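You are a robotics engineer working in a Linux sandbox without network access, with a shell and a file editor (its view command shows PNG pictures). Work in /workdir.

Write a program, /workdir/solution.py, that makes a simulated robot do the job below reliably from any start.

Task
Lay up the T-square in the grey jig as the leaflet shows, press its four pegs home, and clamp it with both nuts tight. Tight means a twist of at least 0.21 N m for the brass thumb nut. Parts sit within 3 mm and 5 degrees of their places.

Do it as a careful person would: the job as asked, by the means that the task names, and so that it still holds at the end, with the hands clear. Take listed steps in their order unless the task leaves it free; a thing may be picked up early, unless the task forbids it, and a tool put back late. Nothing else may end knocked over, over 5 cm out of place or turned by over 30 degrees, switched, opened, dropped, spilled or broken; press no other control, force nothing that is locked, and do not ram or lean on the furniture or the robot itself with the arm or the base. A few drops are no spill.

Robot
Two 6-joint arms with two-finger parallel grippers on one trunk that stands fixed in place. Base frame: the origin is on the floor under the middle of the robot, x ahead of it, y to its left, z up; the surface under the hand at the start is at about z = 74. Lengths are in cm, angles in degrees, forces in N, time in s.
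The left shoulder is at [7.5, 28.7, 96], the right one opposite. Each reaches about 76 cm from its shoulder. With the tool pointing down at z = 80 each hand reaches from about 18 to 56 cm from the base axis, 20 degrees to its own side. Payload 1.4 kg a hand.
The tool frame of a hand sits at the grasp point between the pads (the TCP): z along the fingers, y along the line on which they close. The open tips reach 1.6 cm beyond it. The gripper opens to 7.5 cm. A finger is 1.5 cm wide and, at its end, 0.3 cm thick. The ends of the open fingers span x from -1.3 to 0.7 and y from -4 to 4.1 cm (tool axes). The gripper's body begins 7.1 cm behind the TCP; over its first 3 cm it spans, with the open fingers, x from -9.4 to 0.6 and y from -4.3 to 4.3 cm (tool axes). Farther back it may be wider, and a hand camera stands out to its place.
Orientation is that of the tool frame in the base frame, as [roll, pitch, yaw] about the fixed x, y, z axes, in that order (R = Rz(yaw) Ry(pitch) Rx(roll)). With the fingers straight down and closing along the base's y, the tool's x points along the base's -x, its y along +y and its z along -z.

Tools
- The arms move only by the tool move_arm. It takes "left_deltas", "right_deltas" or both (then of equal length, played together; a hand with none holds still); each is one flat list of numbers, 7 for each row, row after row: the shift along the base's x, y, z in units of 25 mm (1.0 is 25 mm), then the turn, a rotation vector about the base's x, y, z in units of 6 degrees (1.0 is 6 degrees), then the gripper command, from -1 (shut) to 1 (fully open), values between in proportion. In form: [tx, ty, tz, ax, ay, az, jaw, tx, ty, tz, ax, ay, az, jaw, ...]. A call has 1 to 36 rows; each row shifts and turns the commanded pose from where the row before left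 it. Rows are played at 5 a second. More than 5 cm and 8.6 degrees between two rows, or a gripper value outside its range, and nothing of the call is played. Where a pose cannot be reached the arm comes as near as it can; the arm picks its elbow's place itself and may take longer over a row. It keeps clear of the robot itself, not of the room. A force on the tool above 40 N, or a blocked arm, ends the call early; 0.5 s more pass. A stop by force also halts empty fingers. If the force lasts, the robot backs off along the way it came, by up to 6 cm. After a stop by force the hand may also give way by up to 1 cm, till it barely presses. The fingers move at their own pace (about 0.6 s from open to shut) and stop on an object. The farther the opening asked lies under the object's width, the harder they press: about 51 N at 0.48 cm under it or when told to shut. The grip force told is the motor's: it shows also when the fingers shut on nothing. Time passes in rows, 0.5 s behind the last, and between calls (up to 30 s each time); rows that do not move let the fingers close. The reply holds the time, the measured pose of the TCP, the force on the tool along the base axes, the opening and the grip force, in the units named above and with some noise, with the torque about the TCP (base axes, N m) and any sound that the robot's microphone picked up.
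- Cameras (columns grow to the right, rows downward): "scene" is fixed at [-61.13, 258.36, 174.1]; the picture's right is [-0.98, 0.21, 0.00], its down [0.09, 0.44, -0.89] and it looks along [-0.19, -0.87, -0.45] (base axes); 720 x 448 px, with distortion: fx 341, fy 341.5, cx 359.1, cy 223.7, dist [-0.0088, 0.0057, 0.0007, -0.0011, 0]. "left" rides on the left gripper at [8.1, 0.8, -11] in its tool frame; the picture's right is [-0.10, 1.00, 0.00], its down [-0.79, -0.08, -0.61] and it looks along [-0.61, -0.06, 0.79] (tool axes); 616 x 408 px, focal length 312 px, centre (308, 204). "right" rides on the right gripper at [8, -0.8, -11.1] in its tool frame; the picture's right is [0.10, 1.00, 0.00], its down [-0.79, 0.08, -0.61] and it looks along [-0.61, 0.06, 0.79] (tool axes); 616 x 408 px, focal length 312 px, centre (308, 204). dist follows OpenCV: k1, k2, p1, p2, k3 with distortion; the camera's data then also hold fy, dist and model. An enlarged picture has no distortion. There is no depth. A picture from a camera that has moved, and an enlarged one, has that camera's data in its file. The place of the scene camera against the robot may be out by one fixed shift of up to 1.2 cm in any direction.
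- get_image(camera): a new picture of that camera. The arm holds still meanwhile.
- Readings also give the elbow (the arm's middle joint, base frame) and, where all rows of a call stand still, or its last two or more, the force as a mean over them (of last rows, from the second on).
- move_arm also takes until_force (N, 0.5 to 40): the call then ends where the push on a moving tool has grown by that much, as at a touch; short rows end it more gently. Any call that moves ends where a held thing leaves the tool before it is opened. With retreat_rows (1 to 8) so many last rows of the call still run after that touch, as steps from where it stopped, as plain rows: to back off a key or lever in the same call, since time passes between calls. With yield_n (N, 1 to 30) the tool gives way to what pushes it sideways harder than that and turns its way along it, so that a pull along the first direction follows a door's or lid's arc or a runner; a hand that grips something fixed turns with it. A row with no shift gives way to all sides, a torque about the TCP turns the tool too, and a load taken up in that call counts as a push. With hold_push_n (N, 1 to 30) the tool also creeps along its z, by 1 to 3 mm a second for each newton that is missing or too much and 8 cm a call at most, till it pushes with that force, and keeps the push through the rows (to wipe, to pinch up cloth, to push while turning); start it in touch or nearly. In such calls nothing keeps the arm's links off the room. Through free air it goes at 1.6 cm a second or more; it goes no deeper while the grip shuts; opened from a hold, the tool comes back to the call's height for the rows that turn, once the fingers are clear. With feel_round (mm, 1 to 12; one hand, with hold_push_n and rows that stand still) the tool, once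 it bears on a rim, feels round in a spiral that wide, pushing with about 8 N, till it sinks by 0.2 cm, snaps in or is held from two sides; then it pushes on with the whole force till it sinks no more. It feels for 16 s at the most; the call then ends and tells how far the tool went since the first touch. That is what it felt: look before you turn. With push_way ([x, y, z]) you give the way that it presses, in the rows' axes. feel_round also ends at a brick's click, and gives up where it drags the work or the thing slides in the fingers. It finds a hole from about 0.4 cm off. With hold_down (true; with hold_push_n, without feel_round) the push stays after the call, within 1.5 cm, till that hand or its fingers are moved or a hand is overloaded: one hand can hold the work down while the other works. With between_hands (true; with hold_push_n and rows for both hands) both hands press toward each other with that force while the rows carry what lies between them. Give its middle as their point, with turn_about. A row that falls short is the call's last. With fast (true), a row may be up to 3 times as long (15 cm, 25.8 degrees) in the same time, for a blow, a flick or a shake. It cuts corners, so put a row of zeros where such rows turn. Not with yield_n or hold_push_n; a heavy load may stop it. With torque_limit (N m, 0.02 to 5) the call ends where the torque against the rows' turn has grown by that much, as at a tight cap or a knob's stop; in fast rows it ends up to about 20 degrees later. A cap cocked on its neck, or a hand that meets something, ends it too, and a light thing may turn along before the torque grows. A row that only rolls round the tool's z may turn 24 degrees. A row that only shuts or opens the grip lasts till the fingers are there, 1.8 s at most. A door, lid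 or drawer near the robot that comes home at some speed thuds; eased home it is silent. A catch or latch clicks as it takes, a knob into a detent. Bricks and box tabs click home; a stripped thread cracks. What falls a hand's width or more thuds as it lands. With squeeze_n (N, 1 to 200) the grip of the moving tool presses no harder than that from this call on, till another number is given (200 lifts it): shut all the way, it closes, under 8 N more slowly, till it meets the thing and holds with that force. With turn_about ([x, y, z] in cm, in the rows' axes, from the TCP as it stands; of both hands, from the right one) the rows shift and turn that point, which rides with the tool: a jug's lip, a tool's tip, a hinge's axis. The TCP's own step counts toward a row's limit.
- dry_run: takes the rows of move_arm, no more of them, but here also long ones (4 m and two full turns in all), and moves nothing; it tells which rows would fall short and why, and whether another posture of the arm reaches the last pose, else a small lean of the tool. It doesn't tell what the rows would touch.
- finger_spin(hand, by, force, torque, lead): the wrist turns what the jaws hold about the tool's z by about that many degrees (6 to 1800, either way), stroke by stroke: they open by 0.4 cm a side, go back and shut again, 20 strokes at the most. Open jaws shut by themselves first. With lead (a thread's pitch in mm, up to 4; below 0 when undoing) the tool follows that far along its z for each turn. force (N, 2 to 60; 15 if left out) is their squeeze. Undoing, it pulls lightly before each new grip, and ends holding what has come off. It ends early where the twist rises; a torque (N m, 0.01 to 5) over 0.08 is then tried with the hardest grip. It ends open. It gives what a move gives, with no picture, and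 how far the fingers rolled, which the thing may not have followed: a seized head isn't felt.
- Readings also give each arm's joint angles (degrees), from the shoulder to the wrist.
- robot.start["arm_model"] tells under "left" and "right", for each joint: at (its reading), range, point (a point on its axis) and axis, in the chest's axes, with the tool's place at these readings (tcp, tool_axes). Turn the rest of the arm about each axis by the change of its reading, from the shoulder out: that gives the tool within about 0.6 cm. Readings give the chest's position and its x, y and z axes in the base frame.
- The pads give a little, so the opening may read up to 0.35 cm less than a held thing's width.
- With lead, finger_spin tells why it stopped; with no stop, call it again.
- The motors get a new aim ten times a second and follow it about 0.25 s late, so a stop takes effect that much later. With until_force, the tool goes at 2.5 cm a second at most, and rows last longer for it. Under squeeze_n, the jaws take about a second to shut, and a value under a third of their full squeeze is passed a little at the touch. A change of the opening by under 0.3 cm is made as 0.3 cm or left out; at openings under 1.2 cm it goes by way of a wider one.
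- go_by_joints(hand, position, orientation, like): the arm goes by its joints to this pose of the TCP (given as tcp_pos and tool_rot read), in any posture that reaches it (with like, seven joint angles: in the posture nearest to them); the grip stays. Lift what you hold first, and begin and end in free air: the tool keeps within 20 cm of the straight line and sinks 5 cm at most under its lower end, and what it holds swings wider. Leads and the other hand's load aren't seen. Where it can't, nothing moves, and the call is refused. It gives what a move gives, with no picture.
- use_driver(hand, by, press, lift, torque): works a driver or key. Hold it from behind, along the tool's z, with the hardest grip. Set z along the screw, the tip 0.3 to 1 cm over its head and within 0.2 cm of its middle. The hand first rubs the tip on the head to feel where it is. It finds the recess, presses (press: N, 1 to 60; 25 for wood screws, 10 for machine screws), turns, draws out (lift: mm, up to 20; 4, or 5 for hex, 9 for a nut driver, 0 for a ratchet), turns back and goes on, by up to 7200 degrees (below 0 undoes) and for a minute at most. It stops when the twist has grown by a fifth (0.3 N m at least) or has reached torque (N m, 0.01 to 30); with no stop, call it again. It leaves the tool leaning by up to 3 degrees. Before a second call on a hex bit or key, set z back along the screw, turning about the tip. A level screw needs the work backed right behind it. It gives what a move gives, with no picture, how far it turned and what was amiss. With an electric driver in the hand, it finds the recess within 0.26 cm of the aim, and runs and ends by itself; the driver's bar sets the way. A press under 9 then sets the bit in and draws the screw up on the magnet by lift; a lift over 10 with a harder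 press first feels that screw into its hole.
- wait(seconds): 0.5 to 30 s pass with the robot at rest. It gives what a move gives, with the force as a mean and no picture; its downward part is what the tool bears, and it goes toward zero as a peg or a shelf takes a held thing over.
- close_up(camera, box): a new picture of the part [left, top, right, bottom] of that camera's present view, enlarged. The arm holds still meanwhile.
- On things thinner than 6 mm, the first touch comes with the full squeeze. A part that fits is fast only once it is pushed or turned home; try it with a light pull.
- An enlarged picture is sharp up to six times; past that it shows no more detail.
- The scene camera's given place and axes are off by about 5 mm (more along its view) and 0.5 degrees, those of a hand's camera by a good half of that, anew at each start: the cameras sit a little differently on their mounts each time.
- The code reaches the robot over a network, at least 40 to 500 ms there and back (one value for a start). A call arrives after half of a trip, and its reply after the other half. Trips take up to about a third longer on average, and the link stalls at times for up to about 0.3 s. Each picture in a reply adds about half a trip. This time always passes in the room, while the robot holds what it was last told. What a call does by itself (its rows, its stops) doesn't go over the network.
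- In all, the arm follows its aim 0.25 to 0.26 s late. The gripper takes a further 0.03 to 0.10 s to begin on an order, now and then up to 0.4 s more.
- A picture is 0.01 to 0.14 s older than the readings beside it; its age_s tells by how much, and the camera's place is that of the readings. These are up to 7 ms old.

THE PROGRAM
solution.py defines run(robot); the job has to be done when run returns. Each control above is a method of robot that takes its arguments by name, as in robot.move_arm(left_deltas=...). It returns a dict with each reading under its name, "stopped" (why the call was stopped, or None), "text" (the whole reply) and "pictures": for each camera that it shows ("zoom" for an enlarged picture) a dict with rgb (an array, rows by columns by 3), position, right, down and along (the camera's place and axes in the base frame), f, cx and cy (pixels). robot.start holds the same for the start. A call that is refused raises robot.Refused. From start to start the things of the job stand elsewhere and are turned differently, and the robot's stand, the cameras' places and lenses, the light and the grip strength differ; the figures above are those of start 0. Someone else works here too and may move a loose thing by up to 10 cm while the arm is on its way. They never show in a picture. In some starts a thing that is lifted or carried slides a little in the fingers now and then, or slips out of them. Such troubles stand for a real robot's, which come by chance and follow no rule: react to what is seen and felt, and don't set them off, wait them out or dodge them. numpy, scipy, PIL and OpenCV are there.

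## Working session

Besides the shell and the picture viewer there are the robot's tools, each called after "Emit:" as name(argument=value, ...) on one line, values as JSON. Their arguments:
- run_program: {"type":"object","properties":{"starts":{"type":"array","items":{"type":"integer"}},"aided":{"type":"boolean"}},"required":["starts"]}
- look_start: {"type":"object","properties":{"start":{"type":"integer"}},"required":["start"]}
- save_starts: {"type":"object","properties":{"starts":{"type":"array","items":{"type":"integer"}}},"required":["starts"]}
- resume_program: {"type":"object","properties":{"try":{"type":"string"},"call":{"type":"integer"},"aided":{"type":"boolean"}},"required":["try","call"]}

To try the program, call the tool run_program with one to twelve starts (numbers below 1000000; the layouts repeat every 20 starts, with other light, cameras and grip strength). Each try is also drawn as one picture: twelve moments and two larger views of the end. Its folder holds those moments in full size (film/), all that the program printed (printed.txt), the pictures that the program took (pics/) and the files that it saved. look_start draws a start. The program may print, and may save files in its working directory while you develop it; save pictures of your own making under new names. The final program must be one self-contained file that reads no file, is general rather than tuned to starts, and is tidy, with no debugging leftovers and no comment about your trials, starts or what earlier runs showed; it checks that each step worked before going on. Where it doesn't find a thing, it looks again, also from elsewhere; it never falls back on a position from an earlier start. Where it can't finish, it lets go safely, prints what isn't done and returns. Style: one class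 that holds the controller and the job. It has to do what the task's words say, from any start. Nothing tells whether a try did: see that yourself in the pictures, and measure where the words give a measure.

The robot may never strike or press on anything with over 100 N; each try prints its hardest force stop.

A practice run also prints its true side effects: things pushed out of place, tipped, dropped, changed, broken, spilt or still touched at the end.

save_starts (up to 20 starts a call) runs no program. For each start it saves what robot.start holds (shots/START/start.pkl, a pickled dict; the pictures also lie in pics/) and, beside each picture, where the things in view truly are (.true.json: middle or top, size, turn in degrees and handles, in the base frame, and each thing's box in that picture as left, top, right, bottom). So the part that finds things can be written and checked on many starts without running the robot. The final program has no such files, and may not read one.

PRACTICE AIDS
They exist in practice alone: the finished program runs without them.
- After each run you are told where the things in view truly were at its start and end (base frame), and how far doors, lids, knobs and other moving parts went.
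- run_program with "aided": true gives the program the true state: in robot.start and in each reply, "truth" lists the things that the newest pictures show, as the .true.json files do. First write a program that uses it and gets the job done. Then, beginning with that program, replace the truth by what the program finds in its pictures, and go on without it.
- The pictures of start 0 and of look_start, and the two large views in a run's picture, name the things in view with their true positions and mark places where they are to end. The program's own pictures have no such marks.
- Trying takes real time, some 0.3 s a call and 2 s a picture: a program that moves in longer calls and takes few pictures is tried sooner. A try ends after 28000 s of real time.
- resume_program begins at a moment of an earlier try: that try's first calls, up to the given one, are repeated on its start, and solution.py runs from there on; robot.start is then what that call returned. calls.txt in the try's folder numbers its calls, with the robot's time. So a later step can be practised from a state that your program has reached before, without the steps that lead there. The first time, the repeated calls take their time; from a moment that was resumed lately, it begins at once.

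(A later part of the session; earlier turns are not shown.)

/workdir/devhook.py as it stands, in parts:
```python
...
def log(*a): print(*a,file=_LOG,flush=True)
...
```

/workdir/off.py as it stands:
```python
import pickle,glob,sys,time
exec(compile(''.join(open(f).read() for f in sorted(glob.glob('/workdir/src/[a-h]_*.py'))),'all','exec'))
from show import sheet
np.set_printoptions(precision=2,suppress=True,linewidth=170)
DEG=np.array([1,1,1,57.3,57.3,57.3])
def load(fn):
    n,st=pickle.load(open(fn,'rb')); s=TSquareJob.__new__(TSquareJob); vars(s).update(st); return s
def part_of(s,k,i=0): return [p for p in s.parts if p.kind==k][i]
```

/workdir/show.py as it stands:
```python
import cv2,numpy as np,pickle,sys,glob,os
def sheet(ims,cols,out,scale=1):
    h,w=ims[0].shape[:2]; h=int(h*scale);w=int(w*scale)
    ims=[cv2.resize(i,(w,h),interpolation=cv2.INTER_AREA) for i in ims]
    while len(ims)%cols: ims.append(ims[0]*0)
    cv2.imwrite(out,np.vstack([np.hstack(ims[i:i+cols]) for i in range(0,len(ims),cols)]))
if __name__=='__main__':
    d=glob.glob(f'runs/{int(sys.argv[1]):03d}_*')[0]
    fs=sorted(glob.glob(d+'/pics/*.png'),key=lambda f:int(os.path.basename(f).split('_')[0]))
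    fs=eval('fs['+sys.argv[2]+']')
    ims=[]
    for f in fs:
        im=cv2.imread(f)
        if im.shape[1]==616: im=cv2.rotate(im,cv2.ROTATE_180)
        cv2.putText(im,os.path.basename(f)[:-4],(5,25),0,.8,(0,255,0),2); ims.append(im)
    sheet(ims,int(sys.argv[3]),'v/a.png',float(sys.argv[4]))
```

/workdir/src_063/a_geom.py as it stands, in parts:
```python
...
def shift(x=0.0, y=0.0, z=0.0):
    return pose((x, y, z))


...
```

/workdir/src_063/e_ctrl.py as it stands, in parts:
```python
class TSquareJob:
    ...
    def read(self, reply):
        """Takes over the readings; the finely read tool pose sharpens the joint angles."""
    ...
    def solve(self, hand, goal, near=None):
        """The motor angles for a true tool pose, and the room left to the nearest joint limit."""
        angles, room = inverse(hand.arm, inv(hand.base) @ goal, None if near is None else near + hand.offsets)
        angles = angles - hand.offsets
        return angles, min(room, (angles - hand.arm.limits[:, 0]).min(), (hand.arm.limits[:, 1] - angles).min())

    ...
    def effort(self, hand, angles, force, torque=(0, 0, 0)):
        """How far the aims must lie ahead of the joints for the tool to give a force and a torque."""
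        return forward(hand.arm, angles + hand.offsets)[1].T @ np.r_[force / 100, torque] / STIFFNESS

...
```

Emit:
run_program(starts=[224,225,226,227,228,229,230,231])

```text
start 224: the program ran to its end; ended at 2019 s after 1122 calls; force stops 0; side effects: none; picture: runs/064_start224/film.png
truly, at the start (base frame, cm): dark head cheek middle [54.5, 24.0, 76.3], turned -90.0 degrees; long stem middle [70.9, -6.5, 76.0], turned -90.0 degrees; red head cheek middle [54.5, 32.0, 76.1], turned -90.0 degrees; clamping bar middle [57.5, 16.2, 76.4], turned -90.0 degrees; filler block middle [67.5, -29.0, 76.0], turned -90.0 degrees; filler block middle [67.5, -37.0, 76.0], turned -90.0 degrees; brass thumb nut middle [49.5, -29.0, 75.6], turned -90.0 degrees; brass thumb nut middle [49.5, -37.0, 75.6], turned -90.0 degrees; birch peg middle [58.0, -36.5, 76.3], turned -90.0 degrees; birch peg middle [58.0, -41.0, 76.3], turned -90.0 degrees; squaring jig middle [54.3, -6.5, 78.4], turned -90.0 degrees; square board middle [58.5, -5.0, 74.9], turned -90.0 degrees
truly, at the end (base frame, cm): dark head cheek middle [54.2, 4.7, 78.0], turned -90.0 degrees; long stem middle [54.1, -7.4, 78.7], turned -90.0 degrees; red head cheek middle [54.1, 4.7, 79.2], turned -90.0 degrees; clamping bar middle [54.1, 4.7, 80.1], turned -90.0 degrees; filler block middle [58.9, 4.7, 78.7], turned -90.0 degrees; filler block middle [49.4, 4.8, 78.6], turned -90.0 degrees; brass thumb nut middle [64.0, 4.8, 81.5], turned -73.0 degrees; brass thumb nut middle [44.4, 4.8, 81.4], turned 130.0 degrees; birch peg middle [58.9, 4.7, 79.2], turned -48.0 degrees; birch peg middle [55.2, 4.7, 79.3], turned -50.0 degrees; birch peg middle [53.1, 4.7, 79.2], turned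 -61.0 degrees; birch peg middle [49.4, 4.8, 79.2], turned -17.0 degrees; squaring jig middle [54.1, -6.7, 78.4], turned -90.0 degrees; square board middle [58.5, -5.0, 74.9], turned -90.0 degrees
The T-square is laid up, pegged and clamped.

start 225: the program ran to its end; ended at 1640 s after 1071 calls; force stops 0; side effects: none; picture: runs/064_start225/film.png
truly, at the start (base frame, cm): dark head cheek middle [54.5, 24.0, 76.3], turned -90.0 degrees; long stem middle [70.9, -6.5, 76.0], turned -90.0 degrees; red head cheek middle [54.5, 32.0, 76.1], turned -90.0 degrees; clamping bar middle [57.5, 16.2, 76.4], turned -90.0 degrees; filler block middle [67.5, -29.0, 76.0], turned -90.0 degrees; filler block middle [67.5, -37.0, 76.0], turned -90.0 degrees; brass thumb nut middle [49.5, -29.0, 75.6], turned -90.0 degrees; brass thumb nut middle [49.5, -37.0, 75.6], turned -90.0 degrees; birch peg middle [58.0, -27.5, 76.3], turned -90.0 degrees; birch peg middle [58.0, -32.0, 76.3], turned -90.0 degrees; birch peg middle [58.0, -36.5, 76.3], turned -90.0 degrees; birch peg middle [58.0, -41.0, 76.3], turned -90.0 degrees; squaring jig middle [54.3, -6.5, 78.4], turned -90.0 degrees; square board middle [58.5, -5.0, 74.9], turned -90.0 degrees
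truly, at the end (base frame, cm): dark head cheek middle [54.4, 4.8, 78.0], turned -90.0 degrees; long stem middle [54.4, -7.3, 78.7], turned -90.0 degrees; red head cheek middle [54.4, 4.8, 79.2], turned -90.0 degrees; clamping bar middle [54.3, 4.8, 80.1], turned -90.0 degrees; filler block middle [59.1, 4.8, 78.7], turned -90.0 degrees; filler block middle [49.6, 4.8, 78.7], turned -91.0 degrees; brass thumb nut middle [64.2, 4.8, 81.5], turned -79.0 degrees; brass thumb nut middle [44.6, 4.9, 81.4], turned 99.0 degrees; birch peg middle [59.1, 4.8, 79.2], turned -46.0 degrees; birch peg middle [55.4, 4.8, 79.3], turned -47.0 degrees; birch peg middle [53.3, 4.8, 79.3], turned -1.0 degrees; birch peg middle [49.6, 4.8, 79.2], turned -17.0 degrees; squaring jig middle [54.3, -6.6, 78.4], turned -90.0 degrees; square board middle [58.5, -5.0, 74.9], turned -90.0 degrees
While trying to make the far nut snug: a move ended early: stopped in row 13 (left hand): the held thing left the tool; the commanded pose is now the measured one.
The T-square is laid up, pegged and clamped.

start 226: the program ran to its end; ended at 1565 s after 1040 calls; force stops 0; side effects: none; picture: runs/064_start226/film.png
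truly, at the start (base frame, cm): dark head cheek middle [54.5, 24.0, 76.3], turned -90.0 degrees; long stem middle [70.9, -6.5, 76.0], turned -90.0 degrees; red head cheek middle [54.5, 32.0, 76.1], turned -90.0 degrees; clamping bar middle [57.5, 16.2, 76.4], turned -90.0 degrees; filler block middle [67.5, -29.0, 76.0], turned -90.0 degrees; filler block middle [67.5, -37.0, 76.0], turned -90.0 degrees; brass thumb nut middle [49.5, -29.0, 75.6], turned -90.0 degrees; brass thumb nut middle [49.5, -37.0, 75.6], turned -90.0 degrees; birch peg middle [58.0, -27.5, 76.3], turned -90.0 degrees; birch peg middle [58.0, -32.0, 76.3], turned -90.0 degrees; birch peg middle [58.0, -36.5, 76.3], turned -90.0 degrees; birch peg middle [58.0, -41.0, 76.3], turned -90.0 degrees; squaring jig middle [54.3, -6.5, 78.4], turned -90.0 degrees; square board middle [58.5, -5.0, 74.9], turned -90.0 degrees
truly, at the end (base frame, cm): dark head cheek middle [54.2, 4.8, 78.0], turned -90.0 degrees; long stem middle [54.1, -7.3, 78.7], turned -90.0 degrees; red head cheek middle [54.2, 4.8, 79.2], turned -90.0 degrees; clamping bar middle [54.1, 4.8, 80.1], turned -90.0 degrees; filler block middle [59.0, 4.8, 78.7], turned -90.0 degrees; filler block middle [49.4, 4.8, 78.6], turned -91.0 degrees; brass thumb nut middle [64.0, 4.8, 81.5], turned -69.0 degrees; brass thumb nut middle [44.4, 4.9, 81.4], turned 95.0 degrees; birch peg middle [59.0, 4.8, 79.2], turned -48.0 degrees; birch peg middle [55.3, 4.8, 79.3], turned -47.0 degrees; birch peg middle [53.2, 4.8, 79.2], turned -47.0 degrees; birch peg middle [49.4, 4.9, 79.2], turned -17.0 degrees; squaring jig middle [54.1, -6.7, 78.4], turned -90.0 degrees; square board middle [58.5, -5.0, 74.9], turned -90.0 degrees
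The T-square is laid up, pegged and clamped.

start 227: the program ran to its end; ended at 1563 s after 1061 calls; force stops 0; side effects: none; picture: runs/064_start227/film.png
truly, at the start (base frame, cm): dark head cheek middle [54.5, 24.0, 76.3], turned -90.0 degrees; long stem middle [70.9, -6.5, 76.0], turned -90.0 degrees; red head cheek middle [54.5, 32.0, 76.1], turned -90.0 degrees; clamping bar middle [57.5, 16.2, 76.4], turned -90.0 degrees; filler block middle [67.5, -29.0, 76.0], turned -90.0 degrees; filler block middle [67.5, -37.0, 76.0], turned -90.0 degrees; brass thumb nut middle [49.5, -29.0, 75.6], turned -90.0 degrees; brass thumb nut middle [49.5, -37.0, 75.6], turned -90.0 degrees; birch peg middle [58.0, -27.5, 76.3], turned -90.0 degrees; birch peg middle [58.0, -32.0, 76.3], turned -90.0 degrees; birch peg middle [58.0, -36.5, 76.3], turned -90.0 degrees; birch peg middle [58.0, -41.0, 76.3], turned -90.0 degrees; squaring jig middle [54.3, -6.5, 78.4], turned -90.0 degrees; square board middle [58.5, -5.0, 74.9], turned -90.0 degrees
truly, at the end (base frame, cm): dark head cheek middle [54.2, 4.9, 78.0], turned -90.0 degrees; long stem middle [54.2, -7.3, 78.7], turned -90.0 degrees; red head cheek middle [54.2, 4.9, 79.2], turned -90.0 degrees; clamping bar middle [54.1, 4.8, 80.1], turned -90.0 degrees; filler block middle [58.9, 4.8, 78.7], turned -90.0 degrees; filler block middle [49.4, 4.9, 78.6], turned -90.0 degrees; brass thumb nut middle [64.0, 4.9, 81.5], turned -73.0 degrees; brass thumb nut middle [44.4, 4.9, 81.4], turned 93.0 degrees; birch peg middle [58.9, 4.8, 79.3], turned -49.0 degrees; birch peg middle [55.2, 4.9, 79.3], turned -49.0 degrees; birch peg middle [53.1, 4.9, 79.2], turned -47.0 degrees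; birch peg middle [49.4, 4.9, 79.2], turned -17.0 degrees; squaring jig middle [54.2, -6.6, 78.4], turned -90.0 degrees; square board middle [58.5, -5.0, 74.9], turned -90.0 degrees
The T-square is laid up, pegged and clamped.

start 228: the program ran to its end; ended at 1528 s after 1038 calls; force stops 0; side effects: none; picture: runs/064_start228/film.png
truly, at the start (base frame, cm): dark head cheek middle [54.5, 24.0, 76.3], turned -90.0 degrees; long stem middle [70.9, -6.5, 76.0], turned -90.0 degrees; red head cheek middle [54.5, 32.0, 76.1], turned -90.0 degrees; clamping bar middle [57.5, 16.2, 76.4], turned -90.0 degrees; filler block middle [67.5, -29.0, 76.0], turned -90.0 degrees; filler block middle [67.5, -37.0, 76.0], turned -90.0 degrees; brass thumb nut middle [49.5, -29.0, 75.6], turned -90.0 degrees; brass thumb nut middle [49.5, -37.0, 75.6], turned -90.0 degrees; birch peg middle [58.0, -32.0, 76.3], turned -90.0 degrees; birch peg middle [58.0, -36.5, 76.3], turned -90.0 degrees; birch peg middle [58.0, -41.0, 76.3], turned -90.0 degrees; squaring jig middle [54.3, -6.5, 78.4], turned -90.0 degrees; square board middle [58.5, -5.0, 74.9], turned -90.0 degrees
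truly, at the end (base frame, cm): dark head cheek middle [54.3, 4.8, 78.0], turned -90.0 degrees; long stem middle [54.3, -7.3, 78.7], turned -90.0 degrees; red head cheek middle [54.3, 4.8, 79.2], turned -90.0 degrees; clamping bar middle [54.2, 4.8, 80.1], turned -90.0 degrees; filler block middle [59.1, 4.8, 78.7], turned -90.0 degrees; filler block middle [49.5, 4.9, 78.6], turned -90.0 degrees; brass thumb nut middle [64.1, 4.9, 81.5], turned -49.0 degrees; brass thumb nut middle [44.5, 4.9, 81.4], turned 79.0 degrees; birch peg middle [59.1, 4.8, 79.2], turned -46.0 degrees; birch peg middle [55.4, 4.8, 79.2], turned -47.0 degrees; birch peg middle [53.3, 4.9, 79.2], turned -44.0 degrees; birch peg middle [49.5, 4.9, 79.2], turned -16.0 degrees; squaring jig middle [54.3, -6.6, 78.4], turned -90.0 degrees; square board middle [58.5, -5.0, 74.9], turned -90.0 degrees
The T-square is laid up, pegged and clamped.

start 229: the program ran to its end; ended at 1721 s after 1179 calls; force stops 0; side effects: none; picture: runs/064_start229/film.png
truly, at the start (base frame, cm): dark head cheek middle [54.5, 24.0, 76.3], turned -90.0 degrees; long stem middle [70.9, -6.5, 76.0], turned -90.0 degrees; red head cheek middle [54.5, 32.0, 76.1], turned -90.0 degrees; clamping bar middle [57.5, 16.2, 76.4], turned -90.0 degrees; filler block middle [67.5, -29.0, 76.0], turned -90.0 degrees; filler block middle [67.5, -37.0, 76.0], turned -90.0 degrees; brass thumb nut middle [49.5, -29.0, 75.6], turned -90.0 degrees; brass thumb nut middle [49.5, -37.0, 75.6], turned -90.0 degrees; birch peg middle [58.0, -27.5, 76.3], turned -90.0 degrees; birch peg middle [58.0, -32.0, 76.3], turned -90.0 degrees; birch peg middle [58.0, -36.5, 76.3], turned -90.0 degrees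; birch peg middle [58.0, -41.0, 76.3], turned -90.0 degrees; squaring jig middle [54.3, -6.5, 78.4], turned -90.0 degrees; square board middle [58.5, -5.0, 74.9], turned -90.0 degrees
truly, at the end (base frame, cm): dark head cheek middle [54.3, 4.7, 78.0], turned -90.0 degrees; long stem middle [54.3, -7.4, 78.7], turned -90.0 degrees; red head cheek middle [54.3, 4.7, 79.2], turned -90.0 degrees; clamping bar middle [54.2, 4.8, 80.1], turned -90.0 degrees; filler block middle [59.0, 4.7, 78.7], turned -90.0 degrees; filler block middle [49.5, 4.8, 78.6], turned -90.0 degrees; brass thumb nut middle [64.1, 4.7, 81.5], turned -69.0 degrees; brass thumb nut middle [44.5, 4.8, 81.4], turned -118.0 degrees; birch peg middle [59.1, 4.7, 79.2], turned -48.0 degrees; birch peg middle [55.4, 4.7, 79.3], turned -48.0 degrees; birch peg middle [53.3, 4.7, 79.2], turned -47.0 degrees; birch peg middle [49.6, 4.7, 79.2], turned -17.0 degrees; squaring jig middle [54.3, -6.7, 78.4], turned -90.0 degrees; square board middle [58.5, -5.0, 74.9], turned -90.0 degrees
While trying to set the far nut on: the nut is not where it was.
While trying to set the near nut on: a move ended early: stopped in row 11 (right hand): the held thing left the tool; the commanded pose is now the measured one.
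The T-square is laid up, pegged and clamped.

start 230: the program ran to its end; ended at 1281 s after 822 calls; force stops 0; side effects: ts jig was pushed out of place; picture: runs/064_start230/film.png
truly, at the start (base frame, cm): dark head cheek middle [54.5, 24.0, 76.3], turned -90.0 degrees; long stem middle [70.9, -6.5, 76.0], turned -90.0 degrees; red head cheek middle [54.5, 32.0, 76.1], turned -90.0 degrees; clamping bar middle [57.5, 16.2, 76.4], turned -90.0 degrees; filler block middle [67.5, -29.0, 76.0], turned -90.0 degrees; filler block middle [67.5, -37.0, 76.0], turned -90.0 degrees; brass thumb nut middle [49.5, -29.0, 75.6], turned -90.0 degrees; brass thumb nut middle [49.5, -37.0, 75.6], turned -90.0 degrees; birch peg middle [58.0, -27.5, 76.3], turned -90.0 degrees; birch peg middle [58.0, -32.0, 76.3], turned -90.0 degrees; birch peg middle [58.0, -36.5, 76.3], turned -90.0 degrees; birch peg middle [58.0, -41.0, 76.3], turned -90.0 degrees; squaring jig middle [54.3, -6.5, 78.4], turned -90.0 degrees; square board middle [58.5, -5.0, 74.9], turned -90.0 degrees
truly, at the end (base frame, cm): dark head cheek middle [48.4, -15.9, 77.2], turned -126.0 degrees; long stem middle [44.3, -15.6, 78.5], turned -100.0 degrees; red head cheek middle [49.7, -14.6, 78.6], turned -149.0 degrees; clamping bar middle [57.5, 16.2, 76.4], turned -90.0 degrees; filler block middle [52.2, -18.7, 77.9], turned -126.0 degrees; filler block middle [39.0, -10.7, 77.4], turned -72.0 degrees; brass thumb nut middle [49.5, -29.0, 75.6], turned -90.0 degrees; brass thumb nut middle [49.5, -37.0, 75.6], turned -90.0 degrees; birch peg middle [58.0, -32.0, 76.3], turned -90.0 degrees; birch peg middle [58.0, -36.5, 76.3], turned -90.0 degrees; birch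 peg middle [58.0, -41.0, 76.3], turned -90.0 degrees; squaring jig middle [45.8, -6.6, 78.4], turned -100.0 degrees; square board middle [58.5, -5.0, 74.9], turned -90.0 degrees
While trying to lay the dark cheek: the dark cheek stands on the edge of its place.
While trying to set peg 1 in: a move ended early: a row fell short.
While trying to set peg 1 in: the peg is not as it was in the fingers.
While trying to set peg 1 in: the fallen peg is not between the fingers.
While trying to set peg 1 in: the fallen peg is not where it was.
While trying to set peg 1 in: the fallen peg is not between the fingers.
While trying to set peg 1 in: the fallen peg is not where it was.
While trying to set peg 1 in: the right hand cannot get to [ 74.5 -22.1  76.5].
While trying to set peg 1 in: the right hand cannot get to [ 77.2 -14.   79.5].
While trying to slide the jig back: the jig is not where it was.
While trying to slide the jig back: the jig was not found.
While trying to slide the jig back: the jig was not found.
While trying to slide the jig back: the jig was not found.
While trying to slide the jig back: the jig was not found.
While trying to slide the jig back: the jig was not found.
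While trying to slide the jig back: the jig was not found.
While trying to slide the jig back: the jig was not found.
While trying to take the hands away: the jig was not found.
While trying to take the hands away: the jig was not found.
While trying to take the hands away: the jig was not found.
While trying to take the hands away: the jig was not found.
While trying to take the hands away: the jig was not found.
While trying to take the hands away: the jig was not found.
While trying to take the hands away: the jig was not found.
While trying to take the hands away: the jig was not found.
Not done: set peg 1 in; press peg 1 home; set peg 2 in; press peg 2 home; set peg 3 in; press peg 3 home; set peg 4 in; press peg 4 home; lay the bar; set the far nut on; set the near nut on; run the far nut down; run the near nut down snug; tighten the near nut; make the far nut snug; tighten the far nut; try the near nut again; margin test; slide the jig back; take the hands away.

start 231: the program ran to its end; ended at 1520 s after 1026 calls; force stops 0; side effects: none; picture: runs/064_start231/film.png
truly, at the start (base frame, cm): dark head cheek middle [54.5, 24.0, 76.3], turned -90.0 degrees; long stem middle [70.9, -6.5, 76.0], turned -90.0 degrees; red head cheek middle [54.5, 32.0, 76.1], turned -90.0 degrees; clamping bar middle [57.5, 16.2, 76.4], turned -90.0 degrees; filler block middle [67.5, -29.0, 76.0], turned -90.0 degrees; filler block middle [67.5, -37.0, 76.0], turned -90.0 degrees; brass thumb nut middle [49.5, -29.0, 75.6], turned -90.0 degrees; brass thumb nut middle [49.5, -37.0, 75.6], turned -90.0 degrees; birch peg middle [58.0, -27.5, 76.3], turned -90.0 degrees; birch peg middle [58.0, -32.0, 76.3], turned -90.0 degrees; birch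 peg middle [58.0, -36.5, 76.3], turned -90.0 degrees; birch peg middle [58.0, -41.0, 76.3], turned -90.0 degrees; squaring jig middle [54.3, -6.5, 78.4], turned -90.0 degrees; square board middle [58.5, -5.0, 74.9], turned -90.0 degrees
truly, at the end (base frame, cm): dark head cheek middle [54.3, 4.8, 78.0], turned -90.0 degrees; long stem middle [54.3, -7.3, 78.7], turned -90.0 degrees; red head cheek middle [54.3, 4.8, 79.2], turned -90.0 degrees; clamping bar middle [54.3, 4.8, 80.1], turned -91.0 degrees; filler block middle [59.1, 4.8, 78.7], turned -90.0 degrees; filler block middle [49.6, 4.8, 78.6], turned -90.0 degrees; brass thumb nut middle [64.1, 4.8, 81.5], turned -48.0 degrees; brass thumb nut middle [44.5, 4.9, 81.4], turned 105.0 degrees; birch peg middle [59.1, 4.8, 79.3], turned -46.0 degrees; birch peg middle [55.4, 4.8, 79.3], turned -45.0 degrees; birch peg middle [53.3, 4.8, 79.2], turned -61.0 degrees; birch peg middle [49.6, 4.8, 79.2], turned -16.0 degrees; squaring jig middle [54.3, -6.7, 78.4], turned -90.0 degrees; square board middle [58.5, -5.0, 74.9], turned -90.0 degrees
The T-square is laid up, pegged and clamped.
```

```bash
cd /workdir; awk '/set peg 1 in/,0' runs/064_start230/log.txt | cut -c1-210 | head -120
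```

```text
## STEP 8 set peg 1 in cpu 83 real 02:58:13 rss 327
  grip peg 0.86 right [-0.25  0.    2.  ] 26 at [ 56.4 -28.   74.9] 0
   see [379] r peg 0.63/7 [ 0.19  0.23  0.02 -0.22 -0.02 -0.01]
   see [382] r peg 0.76/7 [ 0.17  0.05 -0.14 -0.03 -0.01 -0.03]
  pick calls 375-389 18s
   see [391] r peg 0.80/7 [-0.04  0.03 -0.1  -0.06  0.99  0.02]
   see [395] r jig 0.75/7 [ 0.04 -0.12  0.23  0.33  0.71 -0.35]
   see [397] l jig 0.79/7 [-0.17  0.09 -0.24 -0.38 -0.05  0.16]
   see [397, 395] l peg 0.83/7 [ 0.14 -0.01 -0.25  0.01 -0.77  0.  ]
   see [409] r jig 0.75/7 [ 0.13 -0.11  0.08  0.08 -0.09 -0.43]
   see [411] l jig 0.80/7 [-0.31  0.22 -0.35 -0.45  0.02  0.59]
   see [411, 409] l peg 0.84/7 [-0.01  0.    0.03  0.09  0.41 -0.05]
   see [419] r jig 0.76/7 [-0.13  0.12 -0.01 -0.03  0.03  0.31]
   see [421] l jig 0.81/7 [-0.21  0.07 -0.32 -0.41  0.01  0.26]
   see [421, 419] l peg 0.83/7 [ 0.01  0.   -0.03 -0.05 -0.3   0.03]
   see [431] r jig 0.75/7 [ 0.09  0.    0.03  0.06 -0.05 -0.14]
   see [433] l jig 0.80/7 [-0.29  0.05 -0.37 -0.5   0.04  0.33]
   see [433, 431] l peg 0.82/7 [-0.   -0.    0.02  0.02  0.21 -0.01]
   see [445] r jig 0.76/7 [-0.15  0.05 -0.03 -0.09  0.09  0.17]
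   see [447] l jig 0.80/7 [-0.14 -0.02 -0.34 -0.39 -0.04  0.17]
   see [447, 445] l peg 0.85/7 [ 0.    0.   -0.01 -0.07 -0.46  0.04]
  line_up calls 391-447 75s 1.2312520163361582
   see [450] r jig 0.76/7 [-0.01 -0.   -0.14  0.11 -0.2  -0.04]
  off_seat peg [0.05 1.3 ] [-0.05 -0.01  1.3   0.46 -0.16  0.1 ]
   [reach] 460 right hand out of reach, approached as far as the arm can row 1 (row 1: the arm can't take that pose from this posture; short by 0.0 cm and 3.0 degrees)
!! MISHAP 461 RuntimeError('a move ended early: a row fell short') ['set_peg', 'g', 'drive', 'release', 'set_jaw', 'play']
  grip peg 0.66 right [-0.25  0.    2.  ] 26 at [51.38  3.85 78.2 ] 35
   see [468] r peg 0.73/7 [ 0.13  0.05  0.21 -0.03  0.   -0.05]
   see [471] r peg 0.66/7 [-0.19 -0.12 -0.11 -0.05  0.02 -0.04]
  pick calls 464-479 21s
   see [481] r peg 0.33/7 [-0.09  0.06 -0.1  -0.17  0.27  0.06]
   see [481] r peg 0.36/7 [-0.32  0.05 -0.48 -0.15  0.86  0.06]
   see [481] r peg 0.38/7 [-0.15  0.08 -0.44 -0.17  1.15  0.04]
   see [481] r peg 0.33/7 [-0.37  0.05 -0.43 -0.1   0.3   0.04]
   see [481] r peg 0.33/7 [-0.13  0.08 -0.1  -0.18 -0.4   0.03]
   see [481] r peg 0.28/7 [-0.07  0.05 -0.09 -0.13  0.04  0.07]
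   see [481] r peg 0.33/7 [-0.1   0.08 -0.39 -0.19  1.22  0.02]
   see [481] r peg 0.30/7 [-0.16  0.06 -0.22 -0.09  0.13  0.06]
   see [481] r peg 0.38/7 [ 0.19  0.1   0.01 -0.23 -0.21 -0.01]
!! MISHAP 481 RuntimeError('the peg is not as it was in the fingers') ['set_peg', 'fetch', 'check_load', 'see_held']
   see [486] r peg 0.35/7 [-0.27  0.08 -0.24 -0.15  0.01  0.04]
   see [486] r peg 0.34/7 [-0.28  0.07 -0.22 -0.14 -0.06  0.05]
   see [486] r peg 0.38/7 [-0.25  0.08 -0.29 -0.17  0.36  0.04]
   see [486] r peg 0.32/7 [-0.12  0.07 -0.09 -0.16 -0.36  0.07]
   see [486] r peg 0.41/7 [-0.19  0.08 -0.39 -0.17  1.12  0.03]
   see [486] r peg 0.34/7 [-0.25  0.06 -0.19 -0.15  0.36  0.09]
   see [486] r peg 0.44/7 [ 0.    0.09 -0.13 -0.18 -0.07  0.01]
   see [486] r peg 0.30/7 [-0.13  0.06  0.04 -0.1  -0.49  0.07]
   see [486] r peg 0.40/7 [ 0.18  0.09 -0.09 -0.22  1.12 -0.01]
  put_back calls 486-492 12s
   stray 503 0.91 [ 38.93 -13.96  78.6 ] 288 35
  grip fallen peg 0.98 right [-0.15  0.    0.03] 10 at [ 39.03 -14.27  78.37] 108
  nudge calls 503-509 14s
  stand_up calls 503-509 14s
   stray 518 1.09 [ 44.43 -16.07  79.5 ] 144 90
  grip fallen peg 0.31 right [-0.   -0.15  0.03] 2 at [ 44.43 -16.07  79.1 ] -36
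   see [522] r fallen peg 0.57/7 [  1.89  -0.69   0.12   0.     0.15 -10.18]
   see [525] r fallen peg 0.58/7 [ 0.21 -0.27 -0.09  0.    0.04 -3.41]
!! MISHAP 530 RuntimeError('the fallen peg is not between the fingers') ['set_peg', 'fetch', 'make_ready', 'g', 'stand_up', 'g', 'pick', 'grasp']
   stray 542 1.17 [ 39.51 -12.38  77.1 ] 168 90
  grip fallen peg 0.66 right [-0.6   0.    0.03] 10 at [ 39.51 -12.38  76.7 ] -12
   see [546] r fallen peg 0.25/7 [-0.23 -0.61  0.08  0.   -0.05  2.18]
!! MISHAP 546 RuntimeError('the fallen peg is not where it was') ['set_peg', 'fetch', 'make_ready', 'g', 'stand_up', 'g', 'pick', 'see_loose']
   stray 558 1.2 [ 39.81 -12.98  77.75] 168 60
  grip fallen peg 0.73 right [-0.6   0.    0.03] 38 at [ 39.62 -12.93  77.4 ] -12
  nudge calls 558-564 14s
  stand_up calls 558-564 14s
   stray 573 1.04 [ 44.72 -14.73  79.5 ] 132 90
  grip fallen peg 0.27 right [-0.   -0.15  0.03] 6 at [ 44.72 -14.73  79.1 ] -48
   see [577] r fallen peg 0.49/7 [ 1.81 -0.41 -0.29  0.    0.13 -7.04]
   see [580] r fallen peg 0.61/7 [ 0.42 -0.43  0.06  0.    0.05 -2.31]
!! MISHAP 584 RuntimeError('the fallen peg is not between the fingers') ['set_peg', 'fetch', 'make_ready', 'g', 'stand_up', 'g', 'pick', 'grasp']
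   stray 596 0.99 [ 54.81 -27.74  75.95] 120 60
  grip fallen peg 0.34 right [-0.   -0.6   0.03] 38 at [ 54.71 -27.57  75.6 ] -60
  nudge calls 596-602 14s
  stand_up calls 596-602 14s
   stray 611 0.93 [ 64.01 -29.67  75.3 ] 84 90
  grip fallen peg 0.61 right [-0.   -0.6   0.03] 34 at [ 64.01 -29.67  74.9 ] -96
   see [615] r fallen peg 0.37/7 [-0.34  0.84  0.03 -0.    0.   -0.22]
!! MISHAP 615 RuntimeError('the fallen peg is not where it was') ['set_peg', 'fetch', 'make_ready', 'g', 'stand_up', 'g', 'pick', 'see_loose']
   stray 627 1.13 [ 73.91 -23.37  75.3 ] 120 90
  grip fallen peg -1.21 right [-0.   -0.6   0.03] 38 at [ 73.91 -23.37  74.9 ] -60
!! MISHAP 630 RuntimeError('the right hand cannot get to [ 74.5 -22.1  76.5]') ['set_peg', 'fetch', 'make_ready', 'g', 'stand_up', 'g', 'nudge', 'shove', 'travel', 'trace']
   stray 642 1.47 [ 78.11 -12.27  76.35] 0 0
  grip peg -2.17 right [-0.25  0.    2.  ] 38 at [ 78.11 -12.27  74.9 ] 15
!! MISHAP 642 RuntimeError('the right hand cannot get to [ 77.2 -14.   79.5]') ['set_peg', 'fetch', 'make_ready', 'g', 'nudge', 'shove', 'route']
== checkpoint 09 call 642 t 920.0
## STEP 9 put down what the hands hold cpu 153 real 03:05:14 rss 327
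== checkpoint 10 call 646 t 940.5
## STEP 10 slide the jig back cpu 153 real 03:05:25 rss 327
   see [649] l jig 0.54/7 [-0.2   0.07 -0.31 -0.55 -0.    0.29]
   see [653] r jig 0.43/7 [-0.12 -0.26  0.08  0.27  0.45 -0.34]
!! MISHAP 653 RuntimeError('the jig is not where it was') ['return_jig', '_slide', 'g', 'slide_jig', 'see_jig', 'jig_move']
   see [662] l jig 0.51/7 [-0.02 -0.31 -0.12 -0.04 -0.04 -0.28]
   see [662] l jig 0.51/7 [ 0.    0.   -0.05  0.19 -0.19 -0.02]
   see [665] l jig 0.57/7 [ 0.08 -0.1  -0.   -0.13  0.3  -0.09]
   see [665] l jig 0.57/7 [-0.01  0.01 -0.    0.07 -0.09 -0.04]
   see [668] l jig 0.53/7 [ 0.02 -0.33  0.08 -0.16  0.13 -0.23]
   see [668] l jig 0.53/7 [-0.   -0.   -0.01  0.01  0.07 -0.03]
   see [673] l jig 0.50/7 [ 0.14 -0.17  0.01 -0.08 -0.22 -0.07]
   see [673] l jig 0.51/7 [ 0.    0.   -0.05  0.17 -0.14 -0.02]
   see [676] l jig 0.55/7 [ 0.05 -0.08  0.07  0.03  0.08  0.02]
   see [676] l jig 0.57/7 [-0.01  0.01  0.    0.09 -0.12 -0.02]
   see [679] l jig 0.54/7 [ 0.03 -0.36  0.15 -0.14  0.11 -0.24]
   see [679] l jig 0.54/7 [-0.   -0.   -0.02  0.01  0.08 -0.03]
   see [684] l jig 0.50/7 [ 0.17 -0.13  0.01  0.06 -0.35 -0.02]
   see [684] l jig 0.51/7 [ 0.    0.   -0.05  0.16 -0.18 -0.02]
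   see [687] l jig 0.56/7 [ 0.07 -0.06  0.01 -0.11  0.31 -0.08]
   see [687] l jig 0.56/7 [-0.02  0.01  0.01  0.07 -0.17 -0.02]
   see [690] l jig 0.54/7 [ 0.03 -0.36  0.13 -0.13  0.09 -0.21]
   see [690] l jig 0.54/7 [-0.   -0.   -0.02  0.    0.07 -0.03]
   see [695] l jig 0.52/7 [ 0.13 -0.16  0.09 -0.25 -0.03 -0.05]
   see [695] l jig 0.51/7 [ 0.    0.   -0.05  0.18 -0.17 -0.02]
   see [698] l jig 0.57/7 [ 0.08 -0.09  0.03 -0.15  0.36 -0.12]
   see [698] l jig 0.57/7 [-0.01  0.01  0.    0.07 -0.1  -0.03]
   see [701] l jig 0.54/7 [ 0.   -0.32  0.12 -0.12  0.14 -0.21]
   see [701] l jig 0.54/7 [-0.    0.   -0.01  0.01  0.04 -0.02]
   see [706] l jig 0.51/7 [ 0.13 -0.14  0.02 -0.06 -0.19 -0.04]
   see [706] l jig 0.51/7 [-0.   -0.   -0.04  0.12 -0.19 -0.03]
   see [709] l jig 0.56/7 [ 0.08 -0.09  0.02 -0.1   0.28 -0.04]
```

```bash
cd /workdir && python - <<'E'
import sys,re,glob
for d in sorted(glob.glob('runs/064_*')):
    L=open(d+'/log.txt').read()
    if 'try the near nut again cpu' not in L: continue
    print(d[-3:],'crack' in L)
    for nm in ('tighten the near','tighten the far','try the near nut again','margin test'):
        seg=L[L.index(nm):]; seg=seg[:seg.index('== checkpoint')]
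        sw=[l.split() for l in seg.split('\n') if l.startswith('   sw')]
        t=[float(x[-1]) for x in sw]
        print('   ',nm[:16],f"{len(t)} st, {sw[0][2]}+{sw[-1][4]} first {t[:4]} last {t[-4:]}")
E
```

```text
224 False
    tighten the near 21 st, 2228+52.5 first [0.1, 0.14, 0.18, 0.22] last [0.38, 0.47, 0.47, 0.51]
    tighten the far 24 st, 2015+63.7 first [0.17, 0.13, 0.17, 0.18] last [0.44, 0.46, 0.45, 0.5]
    try the near nut 4 st, 2280+1.0 first [0.12, 0.31, 0.47, 0.5] last [0.12, 0.31, 0.47, 0.5]
    margin test 16 st, 2079+33.8 first [0.15, 0.26, 0.27, 0.33] last [0.61, 0.67, 0.68, 0.75]
225 False
    tighten the near 29 st, 2214+75.1 first [0.11, 0.14, 0.19, 0.18] last [0.39, 0.47, 0.47, 0.51]
    tighten the far 24 st, 2100+55.4 first [0.11, 0.19, 0.2, 0.28] last [0.44, 0.46, 0.48, 0.5]
    try the near nut 4 st, 2289+0.7 first [0.18, 0.31, 0.47, 0.52] last [0.18, 0.31, 0.47, 0.52]
    margin test 16 st, 2156+39.5 first [0.08, -0.04, 0.12, 0.29] last [0.6, 0.66, 0.64, 0.72]
226 False
    tighten the near 21 st, 2218+52.7 first [0.14, 0.13, 0.14, 0.23] last [0.39, 0.46, 0.49, 0.51]
    tighten the far 18 st, 2046+46.0 first [0.15, 0.18, 0.23, 0.28] last [0.44, 0.44, 0.47, 0.5]
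    try the near nut 5 st, 2270+2.0 first [0.16, 0.31, 0.41, 0.49] last [0.31, 0.41, 0.49, 0.61]
    margin test 16 st, 2092+34.8 first [0.28, 0.44, 0.43, 0.4] last [0.65, 0.69, 0.69, 0.76]
227 False
    tighten the near 18 st, 2234+43.8 first [0.15, 0.18, 0.16, 0.22] last [0.39, 0.45, 0.46, 0.5]
    tighten the far 25 st, 2038+65.5 first [0.1, 0.09, 0.18, 0.18] last [0.39, 0.45, 0.45, 0.51]
    try the near nut 4 st, 2278+0.8 first [0.26, 0.26, 0.41, 0.54] last [0.26, 0.26, 0.41, 0.54]
    margin test 16 st, 2103+34.5 first [0.12, 0.23, 0.27, 0.43] last [0.66, 0.69, 0.7, 0.74]
228 False
    tighten the near 21 st, 2234+52.6 first [0.13, 0.14, 0.19, 0.16] last [0.43, 0.47, 0.49, 0.52]
    tighten the far 31 st, 2016+83.8 first [0.12, 0.13, 0.13, 0.15] last [0.45, 0.47, 0.49, 0.52]
    try the near nut 7 st, 2287+7.2 first [-0.05, -0.07, 0.2, 0.25] last [0.25, 0.36, 0.4, 0.63]
    margin test 24 st, 2100+55.6 first [0.27, 0.3, 0.33, 0.38] last [0.65, 0.69, 0.7, 0.72]
229 False
    tighten the near 25 st, 2252+66.4 first [0.11, 0.13, 0.05, -0.04] last [0.47, 0.47, 0.49, 0.55]
    tighten the far 19 st, 2051+48.9 first [0.14, 0.19, 0.21, 0.19] last [0.41, 0.45, 0.47, 0.52]
    try the near nut 13 st, 2319+23.8 first [0.11, 0.28, 0.4, 0.49] last [0.07, 0.37, 0.4, 0.58]
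    margin test 14 st, 2100+31.4 first [0.24, 0.29, 0.36, 0.46] last [0.64, 0.58, 0.67, 0.72]
231 False
    tighten the near 28 st, 2260+69.7 first [0.11, 0.13, 0.14, 0.2] last [0.33, 0.4, 0.42, 0.5]
    tighten the far 25 st, 2053+65.2 first [0.1, 0.17, 0.15, 0.21] last [0.45, 0.43, 0.48, 0.5]
    try the near nut 4 st, 2330+0.9 first [0.13, 0.33, 0.45, 0.52] last [0.13, 0.33, 0.45, 0.52]
    margin test 24 st, 2118+53.4 first [0.26, 0.21, 0.28, 0.23] last [0.63, 0.69, 0.7, 0.73]
```

```bash
cd /workdir && ls runs/064_start230 | grep -v "^see_\|^ck_\|^stray" ; sed -n '449,464p' runs/064_start230/calls.txt | cut -c1-330; python vs.py 064_start230 450:0,468:0,481:0,486:0 2 1.2 raw; python - <<'E'
from off import *
import pickle
s=load('runs/064_start230/ck_08.pkl'); h=s.hands[1]
print(h.arm.limits.T, h.offsets)
r=pickle.load(open('runs/064_start230/see_0450.pkl','rb'))
a,room=s.solve(h,r['tool']); print(a,room)
a,room=s.solve(h,shift(z=-1.3)@r['tool']); print(a,room)
for f in (7,15,23,31): print(f,a+s.effort(h,a,-f*Z))
E
```

```text
calls.txt
film
film.png
log.txt
pics
printed.txt
solution.py
449 626.3 s get_image
450 626.4 s close_up
451 629.5 s move_arm
452 630.9 s move_arm
453 632.3 s move_arm
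454 633.6 s move_arm
455 635.0 s move_arm
456 636.4 s move_arm
457 637.7 s move_arm
458 639.1 s move_arm
459 640.5 s move_arm
460 641.9 s move_arm
461 642.7 s go_by_joints
462 643.5 s go_by_joints
463 644.2 s go_by_joints
464 646.0 s move_arm
[[-148.  -88.   18.  -88.    2. -118.]
 [ 173.  118.  175.   88.  178.  118.]] [-1.23 -0.57  1.59  2.18 -2.2  -1.55]
[37.9  58.41 53.82 37.2  92.3   3.19] 35.819652460070735
[37.9  59.18 55.36 34.89 92.3   3.19] 37.3552504237446
7 [37.9  61.91 56.95 37.49 92.33  3.17]
15 [37.9  65.02 58.78 40.47 92.36  3.15]
23 [37.9  68.14 60.6  43.45 92.4   3.13]
31 [37.9  71.25 62.42 46.43 92.44  3.11]
```

View /workdir/v/a.png

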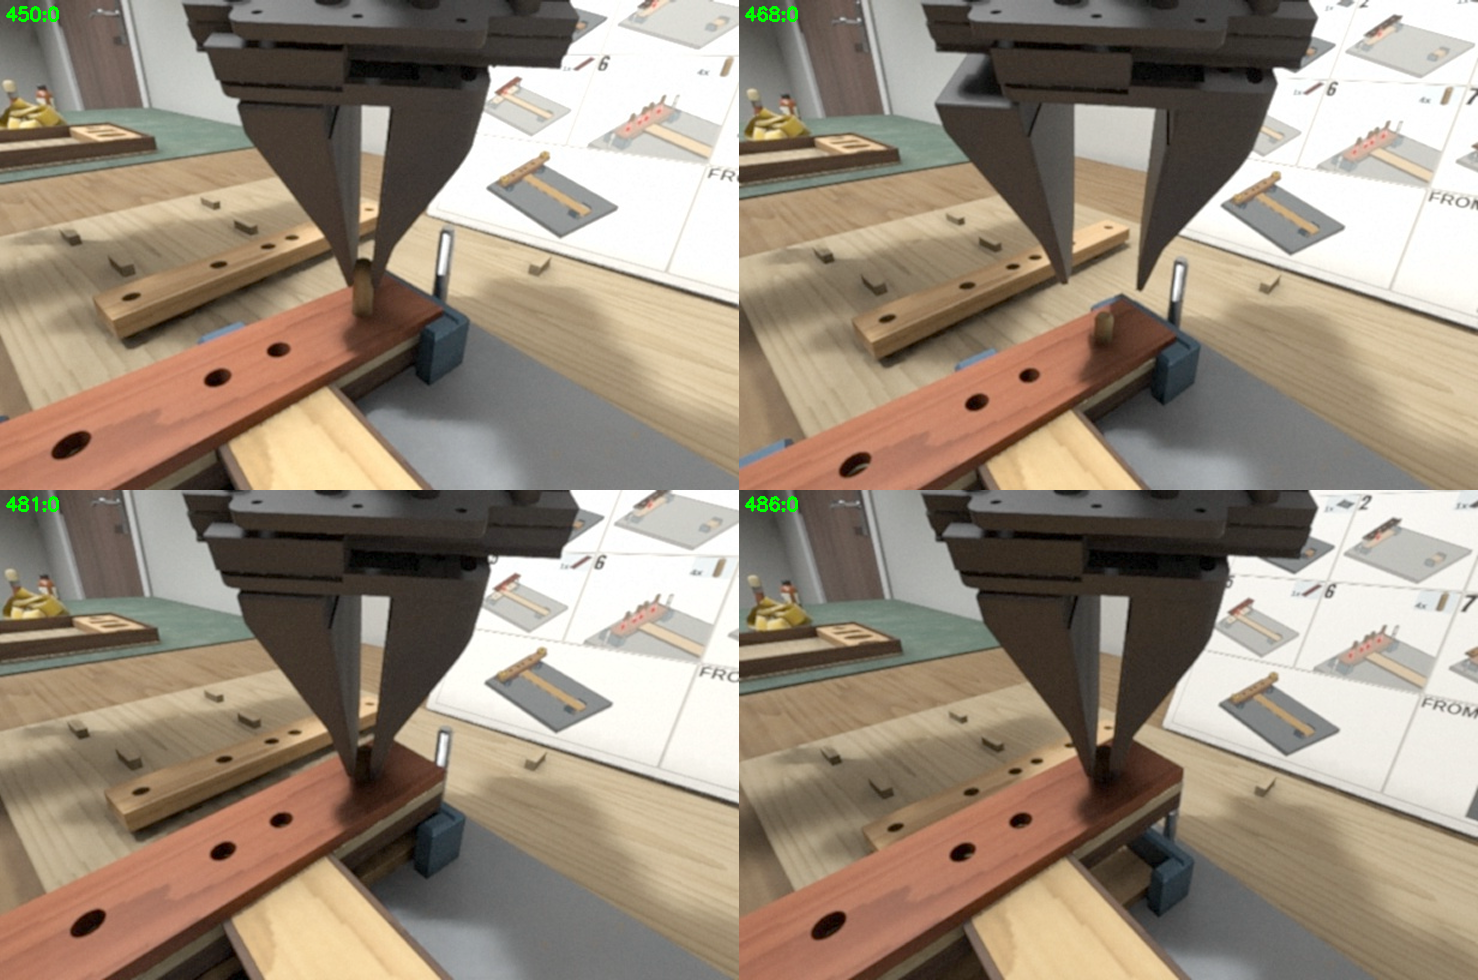

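```bash
cd /workdir; ls; wc -l src/*; cat ed.py; cat mk.sh
```

```text
__pycache__
cal.pkl
common.py
dev.py
devhook.py
drop.py
e1.py
e2.py
e3.py
e4.py
e5.py
ed.py
exp.py
exp_drop_tail.py
exp_full.py
exp_full_tail.py
exp_nut.py
exp_over_tail.py
exp_strip_tail.py
fing.pkl
jigfit.pkl
kin.py
last.py
lg.sh
lib0.py
lib1.py
logs.py
meas.py
meas2.py
meas3.py
mk.sh
o1.txt
o2.txt
off.py
p1.py
p2.py
p3.py
p4.py
pics
plot.py
re_.py
runs
sets.pkl
shots
show.py
solution.py
src
src_052
src_063
src_ctx10a
src_ctx11a
src_ctx11b
src_ctx5
src_ctx6a
src_ctx7a
src_ctx8a
src_ctx9a
start0
t1.py
t10.py
t11.py
t12.py
t13.py
t14.py
t15.py
t16.py
t2.py
t20.py
t21.py
t22.py
t23.py
t24.py
t25.py
t26.py
t27.py
t28.py
t29.py
t3.py
t30.py
t31.py
t32.py
t33.py
t34.py
t35.py
t36.py
t37.py
t38.py
t39.py
t4.py
t40.py
t41.py
t42.py
t43.py
t44.py
t45.py
t46.py
t47.py
t48.py
t49.py
t5.py
t6.py
t7.py
t8.py
t9.py
tq.py
v
vis.py
vs.py
   101 src/a_geom.py
   216 src/b_shapes.py
   362 src/c_vision.py
    99 src/d_arm.py
   203 src/e_ctrl.py
    73 src/f_survey.py
   418 src/g_move.py
   474 src/h_job.py
  1946 total
def sub(fn,old,new,count=1):
    fn='/workdir/'+fn; s=open(fn).read(); assert old in s,(fn,old); open(fn,'w').write(s.replace(old,new,count))
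def cut(fn,a,b,new):
    fn='/workdir/'+fn; s=open(fn).read(); i=s.index(a); j=s.index(b,i) if b else len(s); open(fn,'w').write(s[:i]+new+s[j:])
A,B,C,D,E,F,G,H=('src/'+n+'.py' for n in 'a_geom b_shapes c_vision d_arm e_ctrl f_survey g_move h_job'.split())
# usage: sh mk.sh [checkpoint.pkl]
cat src/[a-h]_*.py > solution.py
if [ -n "$1" ]; then python - "$1" >> solution.py <<'P'
import sys,base64,pickle
b=open(sys.argv[1],'rb').read(); print("\nSTATE=%r"%base64.b64encode(b)); print('call',pickle.loads(b)[0],file=sys.stderr)
P
else echo "STATE=None" >> solution.py; fi
cat devhook.py common.py exp.py >> solution.py
python -m py_compile solution.py
```

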